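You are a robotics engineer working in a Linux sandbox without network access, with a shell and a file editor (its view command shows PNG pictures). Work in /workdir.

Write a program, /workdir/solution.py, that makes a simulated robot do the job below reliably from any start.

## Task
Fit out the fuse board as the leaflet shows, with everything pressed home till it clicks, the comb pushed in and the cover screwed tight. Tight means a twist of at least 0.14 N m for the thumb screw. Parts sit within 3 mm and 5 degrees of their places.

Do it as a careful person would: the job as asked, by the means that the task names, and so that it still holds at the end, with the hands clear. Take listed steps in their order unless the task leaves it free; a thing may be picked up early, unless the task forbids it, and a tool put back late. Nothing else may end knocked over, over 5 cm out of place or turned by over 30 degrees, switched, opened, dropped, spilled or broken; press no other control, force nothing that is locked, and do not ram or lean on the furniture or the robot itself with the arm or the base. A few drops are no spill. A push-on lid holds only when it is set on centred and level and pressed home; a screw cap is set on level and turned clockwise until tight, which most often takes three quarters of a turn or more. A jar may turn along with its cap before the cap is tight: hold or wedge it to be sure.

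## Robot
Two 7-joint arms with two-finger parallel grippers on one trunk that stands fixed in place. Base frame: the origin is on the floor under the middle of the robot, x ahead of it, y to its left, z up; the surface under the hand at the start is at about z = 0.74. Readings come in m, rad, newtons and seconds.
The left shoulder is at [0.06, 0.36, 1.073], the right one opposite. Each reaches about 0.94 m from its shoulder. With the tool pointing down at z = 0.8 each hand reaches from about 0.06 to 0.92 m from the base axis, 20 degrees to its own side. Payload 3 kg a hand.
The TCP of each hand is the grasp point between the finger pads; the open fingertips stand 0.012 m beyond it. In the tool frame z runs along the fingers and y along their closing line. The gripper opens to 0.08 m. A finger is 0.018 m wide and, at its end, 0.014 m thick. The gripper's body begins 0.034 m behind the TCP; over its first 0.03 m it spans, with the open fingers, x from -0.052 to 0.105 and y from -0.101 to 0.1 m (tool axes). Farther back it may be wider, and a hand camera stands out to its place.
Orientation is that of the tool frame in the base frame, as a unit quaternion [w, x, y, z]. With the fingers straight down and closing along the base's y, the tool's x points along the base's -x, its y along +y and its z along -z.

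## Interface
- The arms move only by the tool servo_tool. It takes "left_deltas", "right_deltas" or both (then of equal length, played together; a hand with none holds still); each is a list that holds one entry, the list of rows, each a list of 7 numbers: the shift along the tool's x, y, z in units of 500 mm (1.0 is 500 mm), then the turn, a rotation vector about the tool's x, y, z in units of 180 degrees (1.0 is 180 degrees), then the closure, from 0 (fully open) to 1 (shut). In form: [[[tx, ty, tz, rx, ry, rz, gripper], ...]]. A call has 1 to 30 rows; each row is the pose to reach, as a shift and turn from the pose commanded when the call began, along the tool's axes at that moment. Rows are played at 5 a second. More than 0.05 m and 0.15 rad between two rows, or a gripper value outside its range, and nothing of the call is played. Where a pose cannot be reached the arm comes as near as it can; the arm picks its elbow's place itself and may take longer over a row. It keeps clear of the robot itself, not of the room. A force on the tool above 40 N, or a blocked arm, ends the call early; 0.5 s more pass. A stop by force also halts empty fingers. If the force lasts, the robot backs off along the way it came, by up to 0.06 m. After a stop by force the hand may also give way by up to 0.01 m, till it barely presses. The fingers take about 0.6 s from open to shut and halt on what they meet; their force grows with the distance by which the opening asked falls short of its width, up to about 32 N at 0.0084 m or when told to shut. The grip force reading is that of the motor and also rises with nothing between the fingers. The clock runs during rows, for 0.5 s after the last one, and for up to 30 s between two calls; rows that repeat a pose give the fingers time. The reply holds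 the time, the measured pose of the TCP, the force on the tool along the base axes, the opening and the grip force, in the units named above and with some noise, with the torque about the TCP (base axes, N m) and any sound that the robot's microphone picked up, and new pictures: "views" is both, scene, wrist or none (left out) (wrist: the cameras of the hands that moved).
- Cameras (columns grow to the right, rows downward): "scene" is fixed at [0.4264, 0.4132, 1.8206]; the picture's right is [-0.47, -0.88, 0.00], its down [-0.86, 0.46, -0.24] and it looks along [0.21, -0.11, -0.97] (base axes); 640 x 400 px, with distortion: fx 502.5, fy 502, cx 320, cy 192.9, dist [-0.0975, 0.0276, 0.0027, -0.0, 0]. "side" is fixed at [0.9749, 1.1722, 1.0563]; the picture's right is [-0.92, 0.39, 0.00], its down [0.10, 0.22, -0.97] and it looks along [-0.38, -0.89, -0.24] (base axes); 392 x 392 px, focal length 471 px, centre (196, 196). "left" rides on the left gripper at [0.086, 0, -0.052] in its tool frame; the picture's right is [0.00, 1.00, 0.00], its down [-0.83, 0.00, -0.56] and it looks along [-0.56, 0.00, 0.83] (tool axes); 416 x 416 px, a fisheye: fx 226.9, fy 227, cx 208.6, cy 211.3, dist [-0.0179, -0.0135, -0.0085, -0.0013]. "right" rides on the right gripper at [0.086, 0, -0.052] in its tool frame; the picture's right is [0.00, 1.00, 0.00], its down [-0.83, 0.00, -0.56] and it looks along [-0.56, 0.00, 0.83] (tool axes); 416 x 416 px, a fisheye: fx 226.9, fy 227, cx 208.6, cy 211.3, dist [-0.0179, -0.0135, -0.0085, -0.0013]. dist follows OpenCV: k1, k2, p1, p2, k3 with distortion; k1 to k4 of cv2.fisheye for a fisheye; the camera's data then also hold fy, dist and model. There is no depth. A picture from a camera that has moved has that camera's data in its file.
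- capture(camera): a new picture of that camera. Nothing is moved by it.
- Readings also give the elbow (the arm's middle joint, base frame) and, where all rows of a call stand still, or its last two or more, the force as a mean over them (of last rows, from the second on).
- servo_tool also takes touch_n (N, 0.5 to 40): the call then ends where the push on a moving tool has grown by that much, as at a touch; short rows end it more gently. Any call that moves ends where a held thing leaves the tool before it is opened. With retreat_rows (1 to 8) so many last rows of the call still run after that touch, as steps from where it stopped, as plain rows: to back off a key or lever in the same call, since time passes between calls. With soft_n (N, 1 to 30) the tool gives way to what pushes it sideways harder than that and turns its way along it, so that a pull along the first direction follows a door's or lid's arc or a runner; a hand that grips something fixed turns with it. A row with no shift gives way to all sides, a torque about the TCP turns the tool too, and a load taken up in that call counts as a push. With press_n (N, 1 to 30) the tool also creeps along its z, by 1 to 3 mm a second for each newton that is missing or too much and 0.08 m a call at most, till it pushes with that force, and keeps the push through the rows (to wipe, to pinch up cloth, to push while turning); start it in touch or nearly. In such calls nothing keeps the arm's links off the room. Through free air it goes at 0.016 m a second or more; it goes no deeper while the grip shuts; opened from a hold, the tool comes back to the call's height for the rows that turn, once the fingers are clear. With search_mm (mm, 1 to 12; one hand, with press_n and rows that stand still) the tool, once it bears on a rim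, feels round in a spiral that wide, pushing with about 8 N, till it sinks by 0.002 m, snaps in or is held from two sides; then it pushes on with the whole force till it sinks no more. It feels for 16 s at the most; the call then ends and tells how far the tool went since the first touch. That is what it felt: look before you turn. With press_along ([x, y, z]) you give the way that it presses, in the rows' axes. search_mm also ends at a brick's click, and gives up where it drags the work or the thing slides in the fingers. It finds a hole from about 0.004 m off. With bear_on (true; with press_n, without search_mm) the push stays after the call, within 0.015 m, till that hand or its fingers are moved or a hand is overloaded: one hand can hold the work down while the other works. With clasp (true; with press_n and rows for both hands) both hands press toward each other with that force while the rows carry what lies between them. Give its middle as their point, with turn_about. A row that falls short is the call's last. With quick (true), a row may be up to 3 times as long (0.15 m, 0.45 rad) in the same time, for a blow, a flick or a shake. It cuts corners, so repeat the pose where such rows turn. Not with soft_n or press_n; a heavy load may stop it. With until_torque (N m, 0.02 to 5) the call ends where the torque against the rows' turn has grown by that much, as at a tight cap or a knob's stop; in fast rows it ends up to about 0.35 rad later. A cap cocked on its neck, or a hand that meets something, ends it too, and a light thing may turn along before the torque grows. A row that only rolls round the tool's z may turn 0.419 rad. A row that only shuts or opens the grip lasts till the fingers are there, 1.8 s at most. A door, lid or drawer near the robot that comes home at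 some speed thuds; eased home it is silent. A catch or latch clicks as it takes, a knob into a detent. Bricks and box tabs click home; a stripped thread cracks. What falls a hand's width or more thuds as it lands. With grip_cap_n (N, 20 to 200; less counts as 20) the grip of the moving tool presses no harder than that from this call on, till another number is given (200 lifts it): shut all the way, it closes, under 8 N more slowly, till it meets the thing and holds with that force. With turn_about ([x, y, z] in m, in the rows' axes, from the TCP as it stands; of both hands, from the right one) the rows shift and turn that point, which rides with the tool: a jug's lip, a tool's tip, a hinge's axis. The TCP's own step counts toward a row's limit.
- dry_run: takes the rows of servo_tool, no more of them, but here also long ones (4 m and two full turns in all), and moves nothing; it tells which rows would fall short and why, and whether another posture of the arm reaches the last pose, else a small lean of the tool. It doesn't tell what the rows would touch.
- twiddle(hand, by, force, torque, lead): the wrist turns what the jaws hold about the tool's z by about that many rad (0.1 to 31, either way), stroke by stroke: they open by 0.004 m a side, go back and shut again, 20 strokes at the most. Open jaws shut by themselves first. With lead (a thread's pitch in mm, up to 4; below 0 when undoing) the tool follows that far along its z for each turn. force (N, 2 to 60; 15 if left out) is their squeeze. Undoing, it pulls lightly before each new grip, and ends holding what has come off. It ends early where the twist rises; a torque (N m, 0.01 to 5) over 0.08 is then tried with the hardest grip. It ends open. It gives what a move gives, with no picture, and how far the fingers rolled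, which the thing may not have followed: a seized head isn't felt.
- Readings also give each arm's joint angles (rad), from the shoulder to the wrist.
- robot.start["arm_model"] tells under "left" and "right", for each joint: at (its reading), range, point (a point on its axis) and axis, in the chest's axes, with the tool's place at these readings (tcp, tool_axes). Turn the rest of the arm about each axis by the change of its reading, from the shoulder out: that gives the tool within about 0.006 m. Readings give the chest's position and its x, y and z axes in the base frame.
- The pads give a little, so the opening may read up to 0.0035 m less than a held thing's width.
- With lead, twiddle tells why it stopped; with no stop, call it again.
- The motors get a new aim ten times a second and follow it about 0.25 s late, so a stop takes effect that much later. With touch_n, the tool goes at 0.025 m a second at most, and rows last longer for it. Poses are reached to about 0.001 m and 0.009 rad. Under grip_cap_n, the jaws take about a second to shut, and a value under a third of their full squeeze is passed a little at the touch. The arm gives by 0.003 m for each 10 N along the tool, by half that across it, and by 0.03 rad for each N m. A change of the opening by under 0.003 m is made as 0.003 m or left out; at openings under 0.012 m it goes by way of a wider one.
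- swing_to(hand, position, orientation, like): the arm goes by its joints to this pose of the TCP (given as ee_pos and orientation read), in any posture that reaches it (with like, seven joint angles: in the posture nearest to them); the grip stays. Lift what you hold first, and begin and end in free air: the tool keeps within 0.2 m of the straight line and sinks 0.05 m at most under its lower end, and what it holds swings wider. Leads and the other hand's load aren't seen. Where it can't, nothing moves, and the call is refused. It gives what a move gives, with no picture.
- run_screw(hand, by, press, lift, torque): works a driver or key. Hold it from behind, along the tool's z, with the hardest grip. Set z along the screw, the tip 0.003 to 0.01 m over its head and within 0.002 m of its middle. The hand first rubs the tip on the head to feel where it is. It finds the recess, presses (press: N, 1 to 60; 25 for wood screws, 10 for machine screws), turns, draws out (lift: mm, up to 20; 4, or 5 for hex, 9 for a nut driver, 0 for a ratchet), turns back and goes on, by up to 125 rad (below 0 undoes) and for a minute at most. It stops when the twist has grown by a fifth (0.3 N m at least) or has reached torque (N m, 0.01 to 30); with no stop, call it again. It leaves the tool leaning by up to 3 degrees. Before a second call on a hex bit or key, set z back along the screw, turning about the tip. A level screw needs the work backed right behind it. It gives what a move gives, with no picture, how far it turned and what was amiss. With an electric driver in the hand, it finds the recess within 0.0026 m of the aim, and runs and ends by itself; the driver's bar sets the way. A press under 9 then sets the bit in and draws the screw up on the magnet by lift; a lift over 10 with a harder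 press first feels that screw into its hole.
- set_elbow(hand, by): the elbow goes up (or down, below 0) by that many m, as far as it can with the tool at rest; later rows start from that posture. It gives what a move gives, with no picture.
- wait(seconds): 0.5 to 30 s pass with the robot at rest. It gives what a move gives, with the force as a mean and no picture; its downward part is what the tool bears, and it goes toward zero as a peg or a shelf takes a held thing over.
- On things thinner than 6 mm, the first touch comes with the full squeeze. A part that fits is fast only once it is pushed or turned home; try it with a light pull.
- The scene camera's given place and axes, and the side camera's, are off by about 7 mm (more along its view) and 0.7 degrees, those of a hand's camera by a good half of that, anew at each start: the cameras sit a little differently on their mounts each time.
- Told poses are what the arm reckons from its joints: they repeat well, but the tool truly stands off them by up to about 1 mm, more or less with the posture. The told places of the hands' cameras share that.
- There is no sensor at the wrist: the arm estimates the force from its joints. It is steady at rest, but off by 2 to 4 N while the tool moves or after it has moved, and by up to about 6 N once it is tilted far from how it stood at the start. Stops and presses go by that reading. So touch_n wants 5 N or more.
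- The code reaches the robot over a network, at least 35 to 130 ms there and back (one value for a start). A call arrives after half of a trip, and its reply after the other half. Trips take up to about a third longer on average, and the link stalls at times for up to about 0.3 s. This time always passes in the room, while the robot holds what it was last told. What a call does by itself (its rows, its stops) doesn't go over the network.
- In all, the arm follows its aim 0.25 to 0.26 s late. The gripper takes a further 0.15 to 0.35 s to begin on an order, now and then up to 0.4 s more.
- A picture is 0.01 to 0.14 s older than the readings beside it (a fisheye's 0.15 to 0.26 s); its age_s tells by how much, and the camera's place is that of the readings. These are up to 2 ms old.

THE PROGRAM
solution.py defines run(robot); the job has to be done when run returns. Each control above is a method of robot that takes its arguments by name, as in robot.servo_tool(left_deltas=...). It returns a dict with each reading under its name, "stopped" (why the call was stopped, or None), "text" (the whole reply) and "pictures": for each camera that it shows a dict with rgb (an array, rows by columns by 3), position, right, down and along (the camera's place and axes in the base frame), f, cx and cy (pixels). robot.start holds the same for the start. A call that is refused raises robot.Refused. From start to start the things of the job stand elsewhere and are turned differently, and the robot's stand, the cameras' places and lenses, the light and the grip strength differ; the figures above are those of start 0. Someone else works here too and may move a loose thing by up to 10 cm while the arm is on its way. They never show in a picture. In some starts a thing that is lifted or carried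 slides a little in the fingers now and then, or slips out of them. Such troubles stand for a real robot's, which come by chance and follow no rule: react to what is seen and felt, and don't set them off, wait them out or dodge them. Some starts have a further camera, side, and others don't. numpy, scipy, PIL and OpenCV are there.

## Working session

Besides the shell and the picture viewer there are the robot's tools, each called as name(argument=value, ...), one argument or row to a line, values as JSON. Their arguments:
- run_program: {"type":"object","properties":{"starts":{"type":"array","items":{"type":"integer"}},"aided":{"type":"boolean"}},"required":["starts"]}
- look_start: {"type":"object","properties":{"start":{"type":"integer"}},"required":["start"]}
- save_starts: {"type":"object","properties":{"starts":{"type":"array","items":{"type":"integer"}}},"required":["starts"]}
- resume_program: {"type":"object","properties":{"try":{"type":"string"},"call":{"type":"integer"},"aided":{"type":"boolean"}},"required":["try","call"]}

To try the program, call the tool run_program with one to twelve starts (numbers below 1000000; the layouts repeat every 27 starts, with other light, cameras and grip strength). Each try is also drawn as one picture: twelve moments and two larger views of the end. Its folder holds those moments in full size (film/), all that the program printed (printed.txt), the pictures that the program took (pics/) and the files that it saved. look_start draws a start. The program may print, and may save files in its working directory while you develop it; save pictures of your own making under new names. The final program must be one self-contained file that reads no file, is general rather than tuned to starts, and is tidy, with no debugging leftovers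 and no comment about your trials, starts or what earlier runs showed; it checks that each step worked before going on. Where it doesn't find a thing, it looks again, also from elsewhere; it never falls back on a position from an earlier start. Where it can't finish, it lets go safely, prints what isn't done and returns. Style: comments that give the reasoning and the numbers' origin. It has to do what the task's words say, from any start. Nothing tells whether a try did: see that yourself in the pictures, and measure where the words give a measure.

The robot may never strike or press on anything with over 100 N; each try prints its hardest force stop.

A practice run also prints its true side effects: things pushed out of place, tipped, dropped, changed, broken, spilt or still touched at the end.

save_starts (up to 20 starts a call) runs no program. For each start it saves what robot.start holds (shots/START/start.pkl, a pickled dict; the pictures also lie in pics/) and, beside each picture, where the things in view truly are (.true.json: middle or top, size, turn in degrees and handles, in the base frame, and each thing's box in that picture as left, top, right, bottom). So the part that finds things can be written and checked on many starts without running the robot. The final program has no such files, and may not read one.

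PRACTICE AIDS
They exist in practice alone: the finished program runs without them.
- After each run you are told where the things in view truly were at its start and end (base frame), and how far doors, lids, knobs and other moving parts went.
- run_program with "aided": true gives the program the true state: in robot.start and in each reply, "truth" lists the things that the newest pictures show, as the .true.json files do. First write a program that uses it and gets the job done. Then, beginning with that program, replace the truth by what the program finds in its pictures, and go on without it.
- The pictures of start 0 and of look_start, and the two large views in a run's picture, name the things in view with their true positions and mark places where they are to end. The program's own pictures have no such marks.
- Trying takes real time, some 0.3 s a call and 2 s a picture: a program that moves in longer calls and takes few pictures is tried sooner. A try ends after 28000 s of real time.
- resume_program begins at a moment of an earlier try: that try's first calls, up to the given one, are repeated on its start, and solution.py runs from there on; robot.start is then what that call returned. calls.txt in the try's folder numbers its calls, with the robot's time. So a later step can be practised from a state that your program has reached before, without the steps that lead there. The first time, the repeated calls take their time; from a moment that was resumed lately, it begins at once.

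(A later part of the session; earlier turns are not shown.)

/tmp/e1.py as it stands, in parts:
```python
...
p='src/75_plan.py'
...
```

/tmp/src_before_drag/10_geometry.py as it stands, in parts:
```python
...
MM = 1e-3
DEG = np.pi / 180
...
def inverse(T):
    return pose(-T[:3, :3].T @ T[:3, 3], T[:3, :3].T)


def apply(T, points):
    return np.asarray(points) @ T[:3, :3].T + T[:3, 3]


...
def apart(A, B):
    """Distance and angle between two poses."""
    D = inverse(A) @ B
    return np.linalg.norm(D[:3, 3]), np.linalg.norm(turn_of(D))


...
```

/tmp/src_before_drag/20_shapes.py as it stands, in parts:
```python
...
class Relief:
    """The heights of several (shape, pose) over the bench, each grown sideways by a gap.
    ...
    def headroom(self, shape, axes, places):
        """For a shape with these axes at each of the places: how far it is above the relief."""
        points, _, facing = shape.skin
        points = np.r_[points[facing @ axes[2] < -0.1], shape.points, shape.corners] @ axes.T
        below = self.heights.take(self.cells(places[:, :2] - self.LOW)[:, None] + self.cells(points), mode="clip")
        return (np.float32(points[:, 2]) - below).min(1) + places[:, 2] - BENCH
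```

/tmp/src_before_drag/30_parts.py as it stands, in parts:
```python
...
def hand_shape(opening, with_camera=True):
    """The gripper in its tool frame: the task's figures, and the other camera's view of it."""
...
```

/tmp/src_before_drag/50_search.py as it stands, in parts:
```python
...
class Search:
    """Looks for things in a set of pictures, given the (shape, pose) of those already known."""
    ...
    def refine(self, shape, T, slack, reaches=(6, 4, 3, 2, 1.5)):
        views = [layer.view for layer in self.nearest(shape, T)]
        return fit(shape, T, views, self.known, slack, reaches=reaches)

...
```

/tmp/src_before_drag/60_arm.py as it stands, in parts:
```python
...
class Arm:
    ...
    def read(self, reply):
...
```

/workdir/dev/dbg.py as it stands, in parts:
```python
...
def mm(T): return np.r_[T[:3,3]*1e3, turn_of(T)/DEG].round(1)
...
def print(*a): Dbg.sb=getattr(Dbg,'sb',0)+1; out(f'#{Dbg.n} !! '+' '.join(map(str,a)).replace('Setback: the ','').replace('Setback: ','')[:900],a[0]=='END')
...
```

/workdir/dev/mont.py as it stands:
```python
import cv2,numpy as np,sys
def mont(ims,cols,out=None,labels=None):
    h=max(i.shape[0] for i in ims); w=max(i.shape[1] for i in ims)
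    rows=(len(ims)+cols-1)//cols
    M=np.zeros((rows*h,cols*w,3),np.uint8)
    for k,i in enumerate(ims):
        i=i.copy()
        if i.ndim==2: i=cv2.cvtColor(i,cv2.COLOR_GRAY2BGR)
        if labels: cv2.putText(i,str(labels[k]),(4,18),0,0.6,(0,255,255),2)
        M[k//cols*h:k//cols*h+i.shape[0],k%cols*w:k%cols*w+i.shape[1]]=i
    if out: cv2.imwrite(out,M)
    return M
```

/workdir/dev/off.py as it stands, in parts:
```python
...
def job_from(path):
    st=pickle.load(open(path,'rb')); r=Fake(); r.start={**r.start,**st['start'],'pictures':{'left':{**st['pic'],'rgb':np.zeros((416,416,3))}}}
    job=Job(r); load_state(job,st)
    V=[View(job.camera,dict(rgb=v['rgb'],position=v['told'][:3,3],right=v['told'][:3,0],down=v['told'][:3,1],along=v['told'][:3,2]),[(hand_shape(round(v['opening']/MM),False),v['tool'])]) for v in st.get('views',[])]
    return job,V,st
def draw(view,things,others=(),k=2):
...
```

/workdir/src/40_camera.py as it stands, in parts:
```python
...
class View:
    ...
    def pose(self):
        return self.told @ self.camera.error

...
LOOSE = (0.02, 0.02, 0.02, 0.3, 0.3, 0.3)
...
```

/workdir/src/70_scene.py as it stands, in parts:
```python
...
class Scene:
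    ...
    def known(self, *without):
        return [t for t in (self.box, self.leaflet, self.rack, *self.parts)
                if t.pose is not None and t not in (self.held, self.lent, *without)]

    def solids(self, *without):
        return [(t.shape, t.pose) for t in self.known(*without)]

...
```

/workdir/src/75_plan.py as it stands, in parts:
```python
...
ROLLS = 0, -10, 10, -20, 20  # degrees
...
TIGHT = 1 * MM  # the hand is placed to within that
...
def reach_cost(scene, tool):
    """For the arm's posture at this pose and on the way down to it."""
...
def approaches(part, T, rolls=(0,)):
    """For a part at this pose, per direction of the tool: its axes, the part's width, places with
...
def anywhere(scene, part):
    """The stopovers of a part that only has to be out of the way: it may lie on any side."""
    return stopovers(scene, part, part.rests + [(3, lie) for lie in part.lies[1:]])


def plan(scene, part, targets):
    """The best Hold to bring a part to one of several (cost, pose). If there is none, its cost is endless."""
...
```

```bash
cd /workdir; export OMP_NUM_THREADS=1 OPENBLAS_NUM_THREADS=1; grep -h -B3 -A2 "40 N" runs/028_start8/log.txt | cut -c1-190; ls runs/028_start24/review*; cat > /tmp/t.py <<'E'
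exec(open('dev/off.py').read())
job,V,st=job_from('runs/028_start24/review_0122.pkl'); p=job.parts[0]
p.pose=pose(np.array([768.,213,750])*MM,np.array([46,-102,-94])*DEG)
s=Search(V,job.solids(p)); p.pose=s.refine(p.shape,p.pose,LOOSE)
B=inverse(job.box.pose); print(mm(B@p.pose),mm(B@job.leaflet.pose))
R=Relief([(t.shape,t.pose) for t in job.known() if not t.loose],TIGHT); L=[]
for axes,width,points,costs,roll in approaches(p,p.pose,ROLLS):
    T=p.pose@roll; h=R.headroom(hand_shape(round(width/MM)+5),T[:3,:3]@axes,apply(T,points)); j=h.argmax()
    tool=T@pose(points[j],axes); L.append((h[j]*1e3,width*1e3,costs[j],apart(roll,np.eye(4))[1]/DEG,mm(B@tool),reach_cost(job,tool)))
for l in sorted(L,key=lambda l:-l[0])[:8]: print(np.array(l[:4]),l[4],l[5])
print(plan(job,p,anywhere(job,p)))
cv2.imwrite('/tmp/v.jpg',np.hstack([draw(v,[(p.shape,p.pose)],job.solids(p)) for v in V[:2]]))
E
python /tmp/t.py
```

```text
#69 confirm neutral bar offset=[ 0.   0.6  1.5  0.   0.  -0.6]
   70 servo l t157 touch_n=6 p[768.1 260.1 781.8] f[-0.4  0.   1.1] o36.4 ['row 2 : TOUCH;']
#70 touch tool=[-0.4  0.  -3.2  0.1  0.3  0.1]
   71 servo l t159 press_n=30 p[768.3 259.9 780.4] f[-3.6  0.5 11.4] o36.0 ['heard: snap', 'stops so far: 1, the hardest at 40 N', 'row 3 : the force on the tool passed its limit at 40 N (th
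   72 servo l t160  p[768.4 259.7 780.4] f[-0.8  1.1  0.5] o36.4 ['stops so far: 1, the hardest at 40 N']
#72 fingertips proud=1.83
   73 servo l t161  p[768.9 259.6 844.3] f[ 1.5  0.5 -0.1] o36.4 ['stops so far: 1, the hardest at 40 N']
#73 HOME neutral bar 
#73 STATE 1 real=168.03
#73 plan red breaker 9 hold=(4.6, array([  0. ,   0. ,  65.4,   0. , 180. ,   0. ]), 59, 0, None)
   74 servo l t170  p[445.5 118.8 846.9] f[ 0.3  1.1 -0.2] o59.0 ['stops so far: 1, the hardest at 40 N']
   75 servo l t171  p[446.6 118.3 847. ] f[ 0.5 -0.1 -1.2] o59.0 ['stops so far: 1, the hardest at 40 N']
#76 measure red breaker 9 merit=1.59 edges=0.73 moved=[ 0.1 -0.2 -0.   0.  -0.   0.8]
   77 servo l t173 touch_n=8 p[445.7 118.1 830.1] f[-0.1  0.7  0.1] o59.0 ['stops so far: 1, the hardest at 40 N']
#78 measure red breaker 9 merit=1.58 edges=0.72 moved=[-0.   0.  -0.   0.  -0.  -0.1]
   79 servo l t175 touch_n=8 p[446.  117.7 804.8] f[1.2 0.  1. ] o59.0 ['stops so far: 1, the hardest at 40 N']
   80 servo l t176  p[445.9 117.8 804.8] f[0.5 0.5 1.6] o44.6 ['stops so far: 1, the hardest at 40 N']
#80 gripped left opening=44.6 width=44.85 force=[0.  0.8 0.9]
   81 servo l t179  p[446.2 118.4 900.8] f[ 0.3  1.1 -1.4] o44.6 ['stops so far: 1, the hardest at 40 N']
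   82 servo l t184  p[458.7 131.3 903.8] f[ 0.4  1.  -0.4] o44.6 ['stops so far: 1, the hardest at 40 N']
   83 servo l t188  p[469.4 144.5 904.8] f[ 0.4  0.6 -1. ] o44.6 ['stops so far: 1, the hardest at 40 N']
   84 servo l t190  p[474.7 150.1 900.3] f[ 1.2  1.2 -1.4] o44.6 ['stops so far: 1, the hardest at 40 N']
#85 hold red breaker 9 merit=1.1 edges=0.51 drift=1.2 moved=[ 0.5 -0.7 -0.5 -0.1 -0.  -0.1]
   86 servo l t196 touch_n=6 p[474.1 149.1 804.8] f[-1.1  0.8  1.2] o44.6 ['stops so far: 1, the hardest at 40 N', 'row 4 : TOUCH;']
#86 set down red breaker 9 at=[474.2 149.2 739.5  -0.   -0.1  45. ]
   87 servo l t197  p[474.  149.1 804.9] f[-0.8  0.5  1.2] o50.8 ['stops so far: 1, the hardest at 40 N']
   88 servo l t198  p[473.7 148.9 846. ] f[1.1 0.  0.2] o50.8 ['stops so far: 1, the hardest at 40 N']
#88 plan earth bar hold=(4.2, array([-14. ,   0. ,  18.5, 179.3,   0. ,  15.7]), 26, 0, None)
   89 servo l t203  p[352.3 152.1 849.5] f[ 1.1  1.1 -0.5] o25.6 ['stops so far: 1, the hardest at 40 N']
#90 measure earth bar merit=1.05 edges=0.58 moved=[-0.7 -0.3  0.  -0.   0.  -0.1]
   91 servo l t206 touch_n=8 p[351.  151.6 783.3] f[0.5 0.7 1.9] o25.6 ['stops so far: 1, the hardest at 40 N']
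#92 measure earth bar merit=1.09 edges=0.58 moved=[-0.2  0.3  0.  -0.   0.   0.2]
   93 servo l t208 touch_n=8 p[351.9 152.1 758.5] f[0.3 0.1 0.8] o25.6 ['stops so far: 1, the hardest at 40 N']
   94 servo l t210  p[351.8 152.2 758.5] f[0.3 0.  1. ] o11.2 ['stops so far: 1, the hardest at 40 N']
#94 gripped left opening=11.2 width=12.0 force=[ 0.4 -0.3  0.6]
   95 servo l t212  p[411.8 152.4 853.1] f[ 1.   0.7 -1. ] o11.2 ['stops so far: 1, the hardest at 40 N']
   96 servo l t214  p[702.8 200.3 855.1] f[-0.9  0.8  0.6] o11.2 ['stops so far: 1, the hardest at 40 N']
#97 hold earth bar merit=1.23 edges=0.58 drift=2.46 moved=[ 0.1 -0.5  1.   0.1  1.4 -0.3]
#97 measure box merit=1.2 edges=0.51 moved=[ 0.3  0.2  0.  -0.   0.  -0. ]
   98 servo l t219 touch_n=8 p[701.4 197.6 769.9] f[0.  0.6 0.9] o11.2 ['stops so far: 1, the hardest at 40 N']
#99 hold earth bar merit=1.07 edges=0.49 drift=2.23 moved=[ 1.3 -0.8 -1.6 -1.1  0.8  0.1]
#99 measure box merit=1.12 edges=0.48 moved=[-0.1  0.4  0.  -0.   0.   0. ]
   100 servo l t220 touch_n=8 p[702.5 197.7 770. ] f[-0.1  1.   1.4] o11.2 ['stops so far: 1, the hardest at 40 N']
   101 servo l t222 touch_n=6 p[703.5 197.9 764.5] f[-1.7  1.4  6.3] o11.2 ['stops so far: 1, the hardest at 40 N']
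#101 lowered proud=-0.72 entry=[ 0.  -0.1  2.6 11.  -0.  -0. ] at=[-0.6  0.5  0.7 10.7  0.4  0.1]
   102 servo l t224  p[703.9 197.8 766.4] f[0.6 0.7 1.2] o17.3 ['stops so far: 1, the hardest at 40 N']
   103 servo l t226  p[703.  198.8 846.5] f[ 0.   0.6 -0.7] o17.3 ['stops so far: 1, the hardest at 40 N']
   104 servo l t227  p[703.1 198.9 852.8] f[ 0.3  0.3 -0.8] o17.3 ['stops so far: 1, the hardest at 40 N']
   105 servo l t231  p[695.2 185.6 846.8] f[-0.4  1.4 -0.7] o36.4 ['stops so far: 1, the hardest at 40 N']
#106 measure box merit=1.21 edges=0.49 moved=[-0.2 -0.2  0.  -0.   0.   0.1]
#106 measure earth bar merit=1.33 edges=0.59 moved=[ 0.1  1.1  0.   0.  -0.   0.2]
#106 confirm earth bar offset=[ 0.1  1.1  1.5  0.  -0.   0.2]
   107 servo l t234 touch_n=6 p[695.2 185.6 781.9] f[-0.6  0.8  2.1] o36.4 ['stops so far: 1, the hardest at 40 N', 'row 2 : TOUCH;']
#107 touch tool=[ 0.1 -0.3 -3.3  0.  -0.  -0.2]
   108 servo l t237 press_n=30 p[696.  185.6 780.5] f[-3.9  1.7 25. ] o36.4 ['heard: snap', 'stops so far: 1, the hardest at 40 N']
   109 servo l t238  p[696.  185.6 780.6] f[ 4.9 -1.3 13.4] o36.4 ['stops so far: 1, the hardest at 40 N']
#109 fingertips proud=2.03
   110 servo l t239  p[693.6 186.8 836.2] f[0.4 0.8 0.4] o36.4 ['stops so far: 1, the hardest at 40 N']
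#110 HOME earth bar 
#110 STATE 2 real=235.95
   111 servo l t240  p[693.3 186.5 846.8] f[-0.1  0.6  0.8] o36.4 ['stops so far: 1, the hardest at 40 N']
#111 plan left entry plate hold=(2.1, array([  0. ,  -3.5,  26.8, 127.3, 127.3,  -0. ]), 78, 0, None)
   112 servo l t244  p[614.4 431.7 848.4] f[ 0.  -0.5 -0.5] o77.8 ['stops so far: 1, the hardest at 40 N']
#113 measure left entry plate merit=1.62 edges=0.7 moved=[ 0.4 -0.4 -0.  -0.  -0.   0. ]
   114 servo l t248 touch_n=8 p[613.7 430.2 791.6] f[-0.2  1.9  0.6] o77.8 ['stops so far: 1, the hardest at 40 N']
#115 measure left entry plate merit=1.65 edges=0.72 moved=[-0.1  0.1 -0.  -0.  -0.  -0. ]
   116 servo l t250 touch_n=8 p[614.3 430.7 766.9] f[0.8 0.9 1. ] o77.8 ['stops so far: 1, the hardest at 40 N']
   117 servo l t252  p[614.3 430.9 766.9] f[0.8 1.  1.1] o63.4 ['stops so far: 1, the hardest at 40 N']
#117 gripped left opening=63.4 width=64.0 force=[0.8 0.9 1. ]
   118 servo l t254  p[679.5 422.5 861.7] f[ 0.5  0.6 -0.3] o63.4 ['stops so far: 1, the hardest at 40 N']
   119 servo l t256  p[789.3 237.5 861. ] f[-0.9  1.1 -0.8] o63.4 ['stops so far: 1, the hardest at 40 N']
#120 hold left entry plate merit=1.9 edges=0.85 drift=1.56 moved=[ 0.7 -0.5  0.1 -0.   0.3  0.3]
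#120 measure box merit=1.28 edges=0.49 moved=[ 0.3  0.   0.   0.   0.  -0.1]
   121 servo l t260 touch_n=8 p[789.  236.7 803.3] f[0.1 0.3 1.1] o63.4 ['stops so far: 1, the hardest at 40 N']
#122 hold left entry plate merit=1.86 edges=0.8 drift=1.14 moved=[ 0.5 -0.5 -0.2  0.   0.3  0.2]
#122 measure box merit=1.22 edges=0.47 moved=[-0.1  0.   0.   0.   0.   0. ]
   123 servo l t262 touch_n=8 p[789.1 236.8 803.5] f[0.1 0.4 0.9] o63.4 ['stops so far: 1, the hardest at 40 N']
   124 servo l t263 touch_n=6 p[788.7 236.6 789. ] f[0.6 0.8 0.8] o63.4 ['stops so far: 1, the hardest at 40 N']
#124 lowered proud=-0.39 entry=[  0.  -0.  14.   0.  -0. 180.] at=[   0.3    0.2   13.7    0.1    0.2 -179.7]
   125 servo l t264  p[788.7 236.6 789. ] f[-0.1  0.5  0.9] o69.5 ['stops so far: 1, the hardest at 40 N']
   126 servo l t266  p[788.6 236.3 847.4] f[-0.7  1.1 -1.2] o69.5 ['stops so far: 1, the hardest at 40 N']
   127 servo l t268  p[786.  239.7 846.8] f[1.4 1.  0.3] o15.8 ['stops so far: 1, the hardest at 40 N']
#128 measure box merit=1.3 edges=0.53 moved=[ 0.3 -0.2  0.   0.   0.   0. ]
#128 measure left entry plate merit=1.45 edges=0.66 moved=[-0.6  0.6 -0.  -0.   0.   0.2]
#128 confirm left entry plate offset=[ 0.6 -0.6 -0.   0.  -0.   0.2]
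   129 servo l t272 touch_n=6 p[786.7 238.6 785.9] f[0.6 1.3 0.5] o15.8 ['stops so far: 1, the hardest at 40 N', 'row 3 : TOUCH;']
#129 touch tool=[-0.9  0.1  0.2  0.1  0.2  0.2]
   130 servo l t274 press_n=30 p[787.5 238.5 786. ] f[-3.   2.  24.2] o15.5 ['stops so far: 1, the hardest at 40 N']
   131 servo l t275  p[787.2 238.7 786.1] f[ 5.1  1.1 16.2] o15.5 ['stops so far: 1, the hardest at 40 N']
#131 fingertips proud=0.02
   132 servo l t277  p[783.7 238.9 836. ] f[ 0.5  0.4 -0.3] o15.8 ['stops so far: 1, the hardest at 40 N']
#132 HOME left entry plate 
#132 STATE 3 real=267.42
   133 servo l t278  p[783.7 238.9 846.7] f[-0.4  1.  -0.4] o15.8 ['stops so far: 1, the hardest at 40 N']
#133 plan right entry plate hold=(2.4, array([   0. ,    0.5,   26.8,  122. , -122. ,   10.7]), 78, 0, None)
   134 servo l t283  p[714.1 341.9 849.8] f[-0.4  0.6 -0.2] o77.8 ['stops so far: 1, the hardest at 40 N']
   135 servo l t287  p[660.5 418.2 847.7] f[0.4 0.7 0.1] o77.8 ['stops so far: 1, the hardest at 40 N']
#136 measure right entry plate merit=1.66 edges=0.85 moved=[ 0.4 -0.  -0.   0.  -0.  -0.5]
   137 servo l t291 touch_n=8 p[661.5 419.2 791.8] f[0.7 1.2 0.6] o77.8 ['stops so far: 1, the hardest at 40 N']
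#138 measure right entry plate merit=1.57 edges=0.83 moved=[ 0.2 -0.2 -0.   0.  -0.  -0.1]
   139 servo l t293 touch_n=8 p[661.6 419.1 766.9] f[0.1 1.3 0.8] o77.8 ['stops so far: 1, the hardest at 40 N']
   140 servo l t295  p[661.7 419.1 767. ] f[-0.1  1.2  0.8] o63.4 ['stops so far: 1, the hardest at 40 N']
#140 gripped left opening=63.4 width=64.0 force=[-0.3  1.2  1. ]
   141 servo l t297  p[634.  378.  862.3] f[-0.2  0.8 -0.2] o63.4 ['stops so far: 1, the hardest at 40 N']
   142 servo l t301  p[671.2 282.5 862.5] f[-0.2  1.7  0.9] o63.4 ['stops so far: 1, the hardest at 40 N']
   143 servo l t306  p[708.8 185.9 862.2] f[0.8 1.6 1.1] o63.4 ['stops so far: 1, the hardest at 40 N']
   144 servo l t308  p[716.6 167.2 862.1] f[-0.1  2.   0. ] o63.4 ['stops so far: 1, the hardest at 40 N']
#145 hold right entry plate merit=1.84 edges=0.78 drift=1.28 moved=[-0.8 -0.2  0.1  0.6  0.3 -0.1]
#145 measure box merit=1.29 edges=0.55 moved=[ 0.3 -0.6  0.   0.   0.  -0. ]
   146 servo l t311 touch_n=8 p[716.1 168.  802.9] f[0.7 0.9 0.8] o63.4 ['stops so far: 1, the hardest at 40 N']
#147 hold right entry plate merit=1.75 edges=0.73 drift=1.69 moved=[-1.1 -0.4  0.2  0.7  0.7  0. ]
#147 measure box merit=1.25 edges=0.5 moved=[ 0.1 -0.2 -0.  -0.   0.  -0. ]
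   148 servo l t313 touch_n=8 p[714.6 167.7 804.1] f[ 0.1  0.7 -0.6] o63.4 ['stops so far: 1, the hardest at 40 N']
   149 servo l t314 touch_n=6 p[716.  167.5 798.7] f[1.  1.6 0.4] o63.4 ['stops so far: 1, the hardest at 40 N', 'row 1 : TOUCH;']
#149 lowered proud=9.26 entry=[-0. -0. 14.  0.  0.  0.] at=[-0.3  0.5 23.4  0.2 -0.2  0.1]
#150 hold right entry plate merit=1.77 edges=0.74 drift=1.36 moved=[-0.7 -0.2 -0.1  0.7  0.6 -0. ]
   151 servo l t317 press_n=8 search_mm=2.5 p[715.9 167.4 786.8] f[0.2 1.3 4.4] o63.4 ['the left tool went since the first touch: [0.0, -0.0001, -0.0109]', 'stops so far: 1, the hardest at 4
   152 servo l t318  p[715.9 167.2 786.8] f[0.8 0.8 0.5] o63.4 ['stops so far: 1, the hardest at 40 N']
#152 felt proud=-2.56 at=[-0.1  0.7 11.5  0.2 -0.   0.1]
   153 servo l t319  p[715.9 167.2 786.8] f[0.7 0.6 0.3] o69.5 ['stops so far: 1, the hardest at 40 N']
   154 servo l t321  p[715.8 167.5 847.9] f[0.6 0.2 0.3] o69.5 ['stops so far: 1, the hardest at 40 N']
   155 servo l t323  p[714.9 167.7 848.1] f[0.6 1.  0.3] o16.6 ['stops so far: 1, the hardest at 40 N']
#156 measure box merit=1.27 edges=0.55 moved=[ 0.   1.  -0.  -0.  -0.   0.2]
#156 measure right entry plate merit=1.4 edges=0.53 moved=[ 0.4 -0.1 -0.  -0.  -0.   0.6]
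#156 confirm right entry plate offset=[ 0.4 -0.1 -0.  -0.  -0.   0.6]
   157 servo l t326 touch_n=6 p[717.1 167.3 786. ] f[-0.8  0.5  0.4] o16.6 ['stops so far: 1, the hardest at 40 N', 'row 3 : TOUCH;']
#157 touch tool=[-0.7  0.7  0.1 -0.1  0.   0.2]
   158 servo l t329 press_n=30 p[718.4 166.7 785.8] f[-3.9  1.5 24.9] o16.6 ['stops so far: 1, the hardest at 40 N']
   159 servo l t330  p[718.1 166.9 785.9] f[ 1.6  0.5 16.8] o16.6 ['stops so far: 1, the hardest at 40 N']
#159 fingertips proud=-0.18
   160 servo l t331  p[714.6 168.  836.9] f[0.6 0.9 0. ] o16.6 ['stops so far: 1, the hardest at 40 N']
#160 HOME right entry plate 
#160 STATE 4 real=311.94
   161 servo l t332  p[714.7 168.2 847.6] f[1.1 0.8 0. ] o16.6 ['stops so far: 1, the hardest at 40 N']
#161 plan main switch hold=(0.6, array([  0. ,   0. ,  65.4, 180. ,   0. ,   0. ]), 59, 0, None)
   162 servo l t336  p[526.8  44.6 848.1] f[2.  2.1 0.5] o59.0 ['stops so far: 1, the hardest at 40 N']
#163 measure main switch merit=1.53 edges=0.77 moved=[-0.5 -0.2 -0.  -0.  -0.  -0.3]
   164 servo l t338 touch_n=8 p[526.7  44.6 829.9] f[0.5 1.6 1.3] o59.0 ['stops so far: 1, the hardest at 40 N']
#165 measure main switch merit=1.46 edges=0.72 moved=[ 0.2  0.  -0.  -0.  -0.   0.1]
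   166 servo l t340 touch_n=8 p[527.   44.9 805.7] f[-0.5  1.9  1.2] o59.0 ['stops so far: 1, the hardest at 40 N']
   167 servo l t342  p[526.9  45.  805.5] f[-0.1  1.6  1.1] o44.6 ['stops so far: 1, the hardest at 40 N']
#167 gripped left opening=44.6 width=44.85 force=[-0.3  1.8  1.7]
   168 servo l t344  p[526.6  44.8 853.5] f[ 0.2 -0.3  0.2] o56.9 ['stops so far: 1, the hardest at 40 N']
#168 DROP main switch lift box=[270.  43.  48.]
   169 servo l t346  p[526.6  44.8 853.4] f[ 0.1 -0.4  0.1] o0.0 ['stops so far: 1, the hardest at 40 N']
#169 !! dropped
   170 servo l t347  p[526.4  45.1 905.5] f[ 0.8 -0.1 -0.5] o0.0 ['stops so far: 1, the hardest at 40 N']
   171 servo l t352  p[549.3  51.  905.4] f[0.2 0.9 0.6] o0.0 ['stops so far: 1, the hardest at 40 N']
   172 servo l t355  p[565.9  53.9 905.9] f[0.6 0.8 0.2] o0.0 ['stops so far: 1, the hardest at 40 N']
   174 servo l t360  p[522.2  84.7 904.8] f[0.  1.  0.4] o0.0 ['stops so far: 1, the hardest at 40 N']
   175 servo l t361  p[521.9  84.6 906.5] f[-0.1  1.5 -0.6] o0.0 ['stops so far: 1, the hardest at 40 N']
   177 servo l t365  p[486.2  43.2 904.5] f[0.1 1.6 0.8] o0.0 ['stops so far: 1, the hardest at 40 N']
#178 review residual current switch merit=1.4
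#178 review yellow breaker 5 merit=1.47
--
#178 review green breaker 10 merit=1.34
#178 seek main switch found=[(np.float64(1.52), [525.8, 44.5, 740.0, 0.0, -0.0, -146.7]), (np.float64(1.46), [526.0, 44.3, 739.6, 0.2, -0.2, -146.6])]
#178 plan main switch hold=(0.6, array([  0. ,   0. ,  65.4, 180. ,   0. ,   0. ]), 59, 0, None)
   179 servo l t369  p[526.1  45.  847.1] f[-0.5  0.8  0.9] o59.0 ['stops so far: 1, the hardest at 40 N']
#180 measure main switch merit=1.52 edges=0.76 moved=[-0.3 -0.2 -0.  -0.  -0.   0. ]
   181 servo l t371 touch_n=8 p[525.7  44.3 830.7] f[0.3 1.6 1. ] o59.0 ['stops so far: 1, the hardest at 40 N']
#182 measure main switch merit=1.42 edges=0.7 moved=[ 0.2  0.1 -0.  -0.   0.   0.1]
   183 servo l t373 touch_n=8 p[526.1  44.9 805.5] f[-0.1  0.6  1.4] o59.0 ['stops so far: 1, the hardest at 40 N']
   184 servo l t374  p[526.2  45.  805.7] f[-0.3  0.5  1.7] o44.6 ['stops so far: 1, the hardest at 40 N']
< truncated lines 165-427 >
...05.7] f[ 1.3  1.1 -0.3] o58.7 ['stops so far: 1, the hardest at 40 N']
   380 servo l t779  p[476.1 150.1 805.8] f[0.4 0.2 1. ] o44.6 ['stops so far: 1, the hardest at 40 N']
#380 gripped left opening=44.6 width=44.85 force=[ 0.8 -0.1  0.5]
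   381 servo l t781  p[475.9 150.4 900.2] f[ 0.2  0.6 -1. ] o44.6 ['stops so far: 1, the hardest at 40 N']
   382 servo l t786  p[551.9 185.9 903.7] f[-0.5  1.1 -0.5] o44.6 ['stops so far: 1, the hardest at 40 N']
   383 servo l t790  p[626.1 220.4 901.6] f[-1.   1.3 -1.5] o44.6 ['stops so far: 1, the hardest at 40 N']
   384 servo l t792  p[648.7 231.3 900.6] f[-1.6  1.  -1.7] o44.6 ['stops so far: 1, the hardest at 40 N']
#385 hold red breaker 9 merit=1.08 edges=0.57 drift=1.8 moved=[ 0.8 -0.5  0.5  0.1 -0.2  0.1]
#385 measure box merit=1.35 edges=0.6 moved=[-0.5 -0.4 -0.  -0.   0.  -0.1]
   386 servo l t797 touch_n=8 p[648.7 231.4 820.3] f[-0.1  1.2 -1.2] o44.6 ['stops so far: 1, the hardest at 40 N']
#387 hold red breaker 9 merit=1.07 edges=0.64 drift=1.93 moved=[ 0.9 -0.4  0.4  0.2  0.1  0.1]
#387 measure box merit=1.17 edges=0.54 moved=[ 0.2  0.1  0.  -0.  -0.   0.1]
   388 servo l t798 touch_n=8 p[651.  233.7 820. ] f[ 0.4  0.1 -1. ] o44.6 ['stops so far: 1, the hardest at 40 N']
   389 servo l t800 touch_n=6 p[651.2 234.6 813.3] f[-1.3 -0.7  1.9] o44.6 ['stops so far: 1, the hardest at 40 N', 'row 2 : TOUCH;']
#389 lowered proud=0.38 entry=[-0.  -0.   1.5  0.   0.   0. ] at=[-0.7 -0.3  0.6  0.3  0.   0. ]
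   390 servo l t802 press_n=30 p[651.6 234.2 812.2] f[-4.2  0.8 23.8] o44.6 ['heard: snap', 'stops so far: 1, the hardest at 40 N']
   391 servo l t803  p[651.6 234.2 812.2] f[ 3.5 -1.4 14.2] o44.6 ['stops so far: 1, the hardest at 40 N']
#391 pressed clicked=True
   392 servo l t805  p[651.6 234.2 812.2] f[-1.1  0.   0.8] o50.8 ['stops so far: 1, the hardest at 40 N']
   393 servo l t806  p[648.1 236.  839.6] f[-0.7  1.2 -0.4] o50.8 ['stops so far: 1, the hardest at 40 N']
   394 servo l t808  p[647.9 236.1 848.3] f[-0.3  0.3 -0.6] o50.8 ['stops so far: 1, the hardest at 40 N']
#394 HOME red breaker 9 
#394 STATE 11 real=730.55
#394 plan green breaker 10 hold=(1.0, array([  3. ,   0. ,  65.4, 180. ,   0. ,   0. ]), 59, 0, None)
   395 servo l t811  p[505.2 -99.6 846.9] f[-1.   1.5  0.8] o58.7 ['stops so far: 1, the hardest at 40 N']
#396 measure green breaker 10 merit=1.21 edges=0.68 moved=[-2.2 -1.8 -0.  -0.  -0.  -0.8]
   397 servo l t813 touch_n=8 p[507.1 -96.8 830.8] f[0.5 1.5 0.3] o58.7 ['stops so far: 1, the hardest at 40 N']
#398 measure green breaker 10 merit=1.2 edges=0.67 moved=[ 0.  -0.  -0.  -0.   0.  -0.1]
   399 servo l t815 touch_n=8 p[506.8 -96.3 805.6] f[-0.3  1.3  1.4] o58.7 ['stops so far: 1, the hardest at 40 N']
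   400 servo l t817  p[506.4 -96.1 805.4] f[-0.4  0.8  0.7] o44.6 ['stops so far: 1, the hardest at 40 N']
#400 gripped left opening=44.6 width=44.85 force=[-0.8  1.2  0.6]
   401 servo l t819  p[549.4 -78.5 900.1] f[-0.7  0.4 -1.5] o44.6 ['stops so far: 1, the hardest at 40 N']
   402 servo l t821  p[541.3  74.  902. ] f[0.3 0.4 0.2] o56.9 ['stops so far: 1, the hardest at 40 N']
#402 DROP green breaker 10 carry box=[234.  33.  97.]
   403 servo l t823  p[541.2  73.9 902. ] f[ 0.6  0.1 -0.2] o0.0 ['stops so far: 1, the hardest at 40 N']
#403 !! dropped
   404 servo l t827  p[564.   83.7 904. ] f[-0.1  0.1 -0.1] o0.0 ['stops so far: 1, the hardest at 40 N']
   405 servo l t831  p[580.9  91.9 903.4] f[0.5 0.7 0.2] o0.0 ['stops so far: 1, the hardest at 40 N']
   407 servo l t835  p[539.5 116.1 902.9] f[1.2 1.2 1. ] o0.0 ['stops so far: 1, the hardest at 40 N']
   409 servo l t839  p[505.2  63.2 903.6] f[-0.1  0.6 -0.4] o0.0 ['stops so far: 1, the hardest at 40 N']
#410 review comb merit=1.11
#410 seek green breaker 10 found=[(np.float64(1.44), [519.9, 114.4, 781.0, -31.6, 109.0, -109.0]), (np.float64(1.36), [519.9, 114.4, 780.9, -31.6, 108.8, -109.1])]
#410 plan green breaker 10 hold=(9.0, array([  0. , -14.5,  37.7, -69.3,  69.3,  69.3]), 31, 0, None)
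   411 servo l t847  p[540.1  82.7 847.3] f[-1.2  0.3 -0.3] o31.0 ['stops so far: 1, the hardest at 40 N']
#412 measure green breaker 10 merit=1.47 edges=0.69 moved=[-0.  -0.   0.1 -0.  -0.6  0. ]
   413 servo l t849 touch_n=8 p[539.8  82.3 819.9] f[-0.6  1.7  0.6] o31.0 ['stops so far: 1, the hardest at 40 N']
#414 measure green breaker 10 merit=1.39 edges=0.66 moved=[ 0.  -0.  -0.1 -0.   0.1  0. ]
   415 servo l t851 touch_n=8 p[540.6  82.8 796. ] f[-0.2 -0.2  1.6] o31.0 ['stops so far: 1, the hardest at 40 N']
   416 servo l t852  p[540.6  82.8 796.1] f[-0.  -0.1  1.7] o17.3 ['stops so far: 1, the hardest at 40 N']
#416 gripped left opening=17.3 width=17.45 force=[0.  0.  1.8]
   417 servo l t854  p[540.6  82.8 890.7] f[-1.   1.  -1.9] o17.3 ['stops so far: 1, the hardest at 40 N']
#417 loan hold=(1.5, array([  0. ,  24.5,  27.4,  35.2, -35.2,  84.9]), 31)
   418 servo l t860  p[492.7  80.9 913.3] f[ 0.4  2.7 -0.3] o17.3 ['stops so far: 1, the hardest at 40 N']
   419 servo l t865  p[443.6  78.8 937.9] f[-0.4  0.4  0.1] o17.3 ['stops so far: 1, the hardest at 40 N']
   420 servo l t866  p[444.4  79.9 937.5] f[-0.6  0.9  0.3] o17.3 ['stops so far: 1, the hardest at 40 N']
#421 hold green breaker 10 merit=1.46 edges=0.48 drift=2.98 moved=[ 0.3 -0.3  0.9  0.4  1.3 -0.2]
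   422 servo r t870  p[ 436.  -123.   994.2] f[ 1.6 -1.2  0.2] o31.3 ['stops so far: 1, the hardest at 40 N']
   423 servo r t872  p[444.6 -90.2 985. ] f[ 2.4 -1.3 -1.6] o31.3 ['stops so far: 1, the hardest at 40 N']
   424 servo r t878 touch_n=10 p[443.7  39.1 932.2] f[ 1.5 -1.1 -1.3] o31.3 ['stops so far: 1, the hardest at 40 N']
   425 servo r t879  p[444.5  38.8 932.2] f[ 2.7 -0.9 -1.5] o17.3 ['stops so far: 1, the hardest at 40 N']
#425 gripped right opening=17.3 width=17.45 force=[ 3.9 -0.7 -1.5]
   426 servo l t881  p[444.5  79.  937.5] f[-1.4  2.3  2.2] o23.4 ['stops so far: 1, the hardest at 40 N']
   427 servo l t882  p[444.3 171.6 976. ] f[1.4 0.5 0.4] o23.4 ['stops so far: 1, the hardest at 40 N']
#427 take back hold=(1.0, array([  3. ,   0. ,  65.4, 180. ,   0. ,   0. ]), 59)
   428 servo l t887  p[442.5 211.  984.3] f[ 0.6 -0.2  1.1] o58.3 ['stops so far: 1, the hardest at 40 N']
   429 servo r t892  p[444.5  38.4 937.5] f[ 1.1 -1.6 -3.4] o17.3 ['stops so far: 1, the hardest at 40 N']
   430 servo r t896  p[445.8  36.4 939. ] f[ 0.8  1.3 -2.3] o17.3 ['stops so far: 1, the hardest at 40 N']
#431 lent merit=1.31 moved=[ 0.5  0.   2.1  0.1 -0.3 -0.3]
   432 servo l t899 touch_n=10 p[442.6 144.4 957.2] f[0.5 3.2 2.3] o58.3 ['stops so far: 1, the hardest at 40 N']
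#433 lent merit=1.28 moved=[ 0.5  0.1  2.1  0.4 -0.3 -0.2]
   434 servo l t902 touch_n=10 p[442.3 105.6 940.7] f[0.  1.7 2. ] o58.3 ['stops so far: 1, the hardest at 40 N']
#435 lent merit=1.21 moved=[ 0.8  0.1  1.5  0.5 -0.3 -0.2]
   436 servo l t904 touch_n=10 p[441.7  80.2 930.1] f[-0.2  2.3  1.7] o58.3 ['stops so far: 1, the hardest at 40 N']
   437 servo l t906  p[441.5  80.2 929.6] f[0.1 2.7 1.4] o44.6 ['stops so far: 1, the hardest at 40 N']
#437 gripped left opening=44.6 width=44.85 force=[-0.2  2.6  1.7]
   438 servo r t907  p[445.8  36.4 939. ] f[ 2.1 -0.7 -1.7] o23.4 ['stops so far: 1, the hardest at 40 N']
   439 servo r t909  p[445.9 -52.4 975.1] f[ 2.2 -0.4 -0.9] o23.4 ['stops so far: 1, the hardest at 40 N']
   440 servo r t910  p[ 446.6  -52.2 1069.8] f[-0.1 -0.1 -2.6] o23.4 ['stops so far: 1, the hardest at 40 N']
   441 servo r t915  p[ 377.7 -375.2 1069.3] f[ 1.2  0.2 -0.8] o23.4 ['stops so far: 1, the hardest at 40 N']
   442 servo r t916  p[ 361.1 -459.8 1069.8] f[0.7 1.6 1.9] o23.4 ['stops so far: 1, the hardest at 40 N']
   443 servo l t921  p[637.  218.7 900. ] f[ 0.4  0.7 -0.3] o44.6 ['stops so far: 1, the hardest at 40 N']
#444 hold green breaker 10 merit=1.08 edges=0.53 drift=1.06 moved=[ 0.2 -0.3 -0.6  0.1  0.5  0.2]
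#444 measure box merit=1.27 edges=0.55 moved=[ 0.9 -1.4 -0.   0.   0.  -0.4]
   445 servo l t925 touch_n=8 p[634.4 219.2 820.5] f[0.2 1.4 0. ] o44.6 ['stops so far: 1, the hardest at 40 N']
#446 hold green breaker 10 merit=1.05 edges=0.65 drift=1.59 moved=[-0.3 -0.6 -0.5  0.2  0.6  0.1]
#446 measure box merit=1.0 edges=0.47 moved=[-0.3  0.3  0.  -0.  -0.  -0. ]
   447 servo l t927 touch_n=8 p[636.7 222.4 820.2] f[0.1 1.5 0.6] o44.6 ['stops so far: 1, the hardest at 40 N']
   448 servo l t928 touch_n=6 p[637.2 221.7 812.4] f[-0.5  0.7  1.1] o44.6 ['stops so far: 1, the hardest at 40 N', 'row 2 : TOUCH;']
#448 lowered proud=-0.46 entry=[0.  0.  1.5 0.  0.  0. ] at=[-0.5  0.1 -0.3 -0.1  0.3 -0. ]
   449 servo l t931 press_n=30 p[637.  221.8 810.9] f[-3.2  1.8 24.7] o44.6 ['heard: snap', 'stops so far: 1, the hardest at 40 N']
   450 servo l t932  p[636.9 221.8 810.9] f[ 6.7 -0.8 12.8] o44.6 ['stops so far: 1, the hardest at 40 N']
#450 pressed clicked=True
   451 servo l t934  p[636.8 221.8 810.9] f[0.  1.2 0.3] o50.8 ['stops so far: 1, the hardest at 40 N']
   452 servo l t935  p[633.5 223.2 839.6] f[0.  0.5 0. ] o50.8 ['stops so far: 1, the hardest at 40 N']
   453 servo l t936  p[633.5 223.2 848.2] f[ 0.8  0.7 -0.8] o50.8 ['stops so far: 1, the hardest at 40 N']
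#453 HOME green breaker 10 
#453 STATE 12 real=870.32
#453 plan comb hold=(3.9, array([  0. ,  -6.2,  24.5,   0. , 170. ,   0. ]), 22, 0, None)
   454 servo l t941  p[573.9 282.6 851.5] f[1.  0.6 0.5] o21.6 ['stops so far: 1, the hardest at 40 N']
   455 servo l t945  p[523.9 330.3 848.5] f[0.9 1.2 0.6] o21.6 ['stops so far: 1, the hardest at 40 N']
#456 measure comb merit=1.59 edges=0.69 moved=[-0.2 -0.8 -0.  -0.  -0.  -0.2]
   457 servo l t948 touch_n=8 p[523.6 330.9 789.1] f[-1.2  1.3  1.4] o21.6 ['stops so far: 1, the hardest at 40 N']
#458 measure comb merit=1.54 edges=0.66 moved=[-0.2 -0.3 -0.  -0.  -0.  -0.1]
   459 servo l t950 touch_n=8 p[524.  330.6 764.7] f[1.  1.9 0.6] o21.6 ['stops so far: 1, the hardest at 40 N']
   460 servo l t952  p[523.9 330.6 765. ] f[0.8 2.  0.4] o7.9 ['stops so far: 1, the hardest at 40 N']
#460 gripped left opening=7.9 width=7.7 force=[0.6 1.9 0.2]
   461 servo l t954  p[557.6 317.  828.3] f[ 1.2  1.8 -0.8] o19.8 ['stops so far: 1, the hardest at 40 N']
#461 DROP comb lift box=[  56. -117.   64.]
   462 servo l t955  p[557.6 317.  828.2] f[ 1.6  1.6 -1. ] o0.0 ['stops so far: 1, the hardest at 40 N']
#462 !! dropped
   463 servo l t957  p[558.  317.4 911.8] f[ 0.9  1.2 -0.1] o0.0 ['stops so far: 1, the hardest at 40 N']
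   464 servo l t960  p[587.8 340.6 910.2] f[0.1 0.4 0. ] o0.0 ['stops so far: 1, the hardest at 40 N']
   466 servo l t965  p[535.5 342.7 910. ] f[ 0.   1.1 -0.3] o0.0 ['stops so far: 1, the hardest at 40 N']
   468 servo l t969  p[528.2 288.3 909.9] f[0.  2.  0.3] o0.0 ['stops so far: 1, the hardest at 40 N']
#469 review box merit=1.21
#469 seek comb found=[(np.float64(1.53), [558.1, 311.0, 756.0, 170.1, 59.0, -0.0]), (np.float64(1.46), [558.2, 311.2, 754.9, 166.4, 57.9, 1.2]), (np.float64(1.46), [558.7, 310.3, 738.9, 1.0,
#469 plan comb hold=(6.0, array([  0. ,  -6.2,  -8.5,  15.7,   0. , 179.3]), 16, 10, None)
   470 servo l t975  p[552.6 318.1 850.5] f[-0.1  0.   0.3] o15.8 ['stops so far: 1, the hardest at 40 N']
#471 measure comb merit=1.42 edges=0.59 moved=[ 0.1 -0.   0.  -0.  -0.  -0.4]
   472 servo l t979 touch_n=8 p[552.  318.8 788.9] f[1.3 0.8 0.5] o15.8 ['stops so far: 1, the hardest at 40 N']
#473 measure comb merit=1.19 edges=0.48 moved=[-0.  -0.1  0.   0.   0.  -0.3]
   474 servo l t981 touch_n=8 p[552.6 317.5 764.5] f[-0.4  0.3  0.5] o15.8 ['stops so far: 1, the hardest at 40 N']
   475 servo l t983  p[552.6 317.6 764.7] f[-0.4  0.3  0.8] o7.9 ['stops so far: 1, the hardest at 40 N']
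#475 gripped left opening=7.9 width=7.7 force=[-0.3  0.3  0.7]
   476 servo l t985  p[552.4 318.1 859.7] f[ 0.1  0.3 -0.8] o7.9 ['stops so far: 1, the hardest at 40 N']
   477 servo l t987  p[627.9 311.  859.7] f[-0.7  1.  -0.1] o7.9 ['stops so far: 1, the hardest at 40 N']
#478 hold comb merit=1.0 edges=0.41 drift=1.58 moved=[-1.4  0.1  1.5 -0.3 -2.  -0.1]
#478 measure box merit=1.27 edges=0.55 moved=[-0.6 -0.4 -0.  -0.   0.   0.1]
   479 servo l t991 touch_n=8 p[628.  310.8 795.6] f[0.1 1.  0. ] o7.9 ['stops so far: 1, the hardest at 40 N']
#480 hold comb merit=0.99 edges=0.38 drift=1.44 moved=[-0.7  0.2  0.8 -0.3 -1.8 -0.4]
#480 measure box merit=1.16 edges=0.51 moved=[ 0.1  0.1  0.  -0.   0.   0.1]
   481 servo l t993 touch_n=8 p[628.2 311.8 795.4] f[ 0.1  0.3 -0.4] o7.9 ['stops so far: 1, the hardest at 40 N']
   482 servo l t995 touch_n=6 p[627.8 310.9 790.6] f[1.3 1.3 0.8] o7.9 ['stops so far: 1, the hardest at 40 N', 'row 2 : TOUCH;']
#482 lowered proud=-0.15 entry=[ -0.  -23.9  17.1   0.  179.8   7.9] at=[   0.3   -1.4   17.2    0.4 -179.6   -8.6]
   483 servo l t996  p[627.8 311.  790.6] f[1.2 1.3 1.1] o14.0 ['stops so far: 1, the hardest at 40 N']
   484 servo l t997  p[627.7 311.1 850.5] f[ 0.6  1.  -1. ] o14.0 ['stops so far: 1, the hardest at 40 N']
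   485 servo l t1002  p[611.8 326.8 850.5] f[0.9 0.5 0.1] o40.0 ['stops so far: 1, the hardest at 40 N']
   486 servo l t1006  p[599.3 340.6 850.1] f[0.3 0.8 1.3] o40.0 ['stops so far: 1, the hardest at 40 N']
#487 measure box merit=1.09 edges=0.45 moved=[ 0.4 -0.   0.  -0.  -0.   0. ]
#487 measure comb merit=1.45 edges=0.59 moved=[ 0.7 -0.5 -0.   0.  -0.  -0.6]
#487 confirm comb offset=[ -0.7 -23.    0.   -0.   -0.    0.6]
   488 servo l t1011 touch_n=8 p[598.9 340.8 775.8] f[0.4 2.3 0.7] o40.0 ['stops so far: 1, the hardest at 40 N']
   489 servo l t1013 touch_n=8 p[617.7 321.  774.7] f[-4.9  5.9  0.9] o39.2 ['stops so far: 1, the hardest at 40 N']
#489 pushed at=[-0.1 26.8  5.1  0.   0.1 -0.2]
   490 servo l t1014 touch_n=8 p[615.7 323.  774.9] f[ 0.4  0.6 -0.4] o40.0 ['stops so far: 1, the hardest at 40 N']
   491 servo l t1016  p[615.7 322.5 853.3] f[-0.4  1.1 -0.3] o40.0 ['stops so far: 1, the hardest at 40 N']
#492 measure box merit=1.23 edges=0.5 moved=[-0.1  2.6  0.  -0.   0.   0.2]
#492 measure comb merit=1.25 edges=0.63 moved=[-0.4 -0.6  0.  -0.  -0.   0. ]
runs/028_start24/review_0053.pkl
runs/028_start24/review_0069.pkl
runs/028_start24/review_0111.pkl
runs/028_start24/review_0122.pkl
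runs/028_start24/review_0133.pkl
runs/028_start24/review_0150.pkl
runs/028_start24/review_0180.pkl
[-37.2  55.9  10.8  95.6   1.6   1.2] [ -9.7 132.8   0.1   0.    0.   -2.2]
[ 0.9 22.5  9.9 10. ] [-68.9  44.6  22.2  -2.8 179.8  -6.9] 0
[ 0.9 22.5  9.9 10. ] [-68.9  44.6  22.2 175.6   2.7   0.1] 0
[-0.4 22.5  3.8 10. ] [ -36.9   45.6   22.1    2.  -169.9    6.7] 0
[-0.4 22.5  3.8 10. ] [-36.9  45.6  22.1 174.8   2.1 -15.2] 0
[-0.4 22.5  5.3 10. ] [-12.9  46.4  22.1  -3.2 169.8  -6.3] 0
[-0.4 22.5  5.3 10. ] [-12.9  46.4  22.1 175.1   3.3  15.4] 0
[-1.4 22.5  9.8 10. ] [-12.9  46.4  22.1 173.2   3.8  30.7] 0
[-1.5 22.5 10.4 10. ] [ -4.9  46.6  22.1  -3.5 159.8  -5.7] 0
Hold(cost=inf, grasp=None, width=None, opening=None, roll=None, target=None, blocker=None)
```

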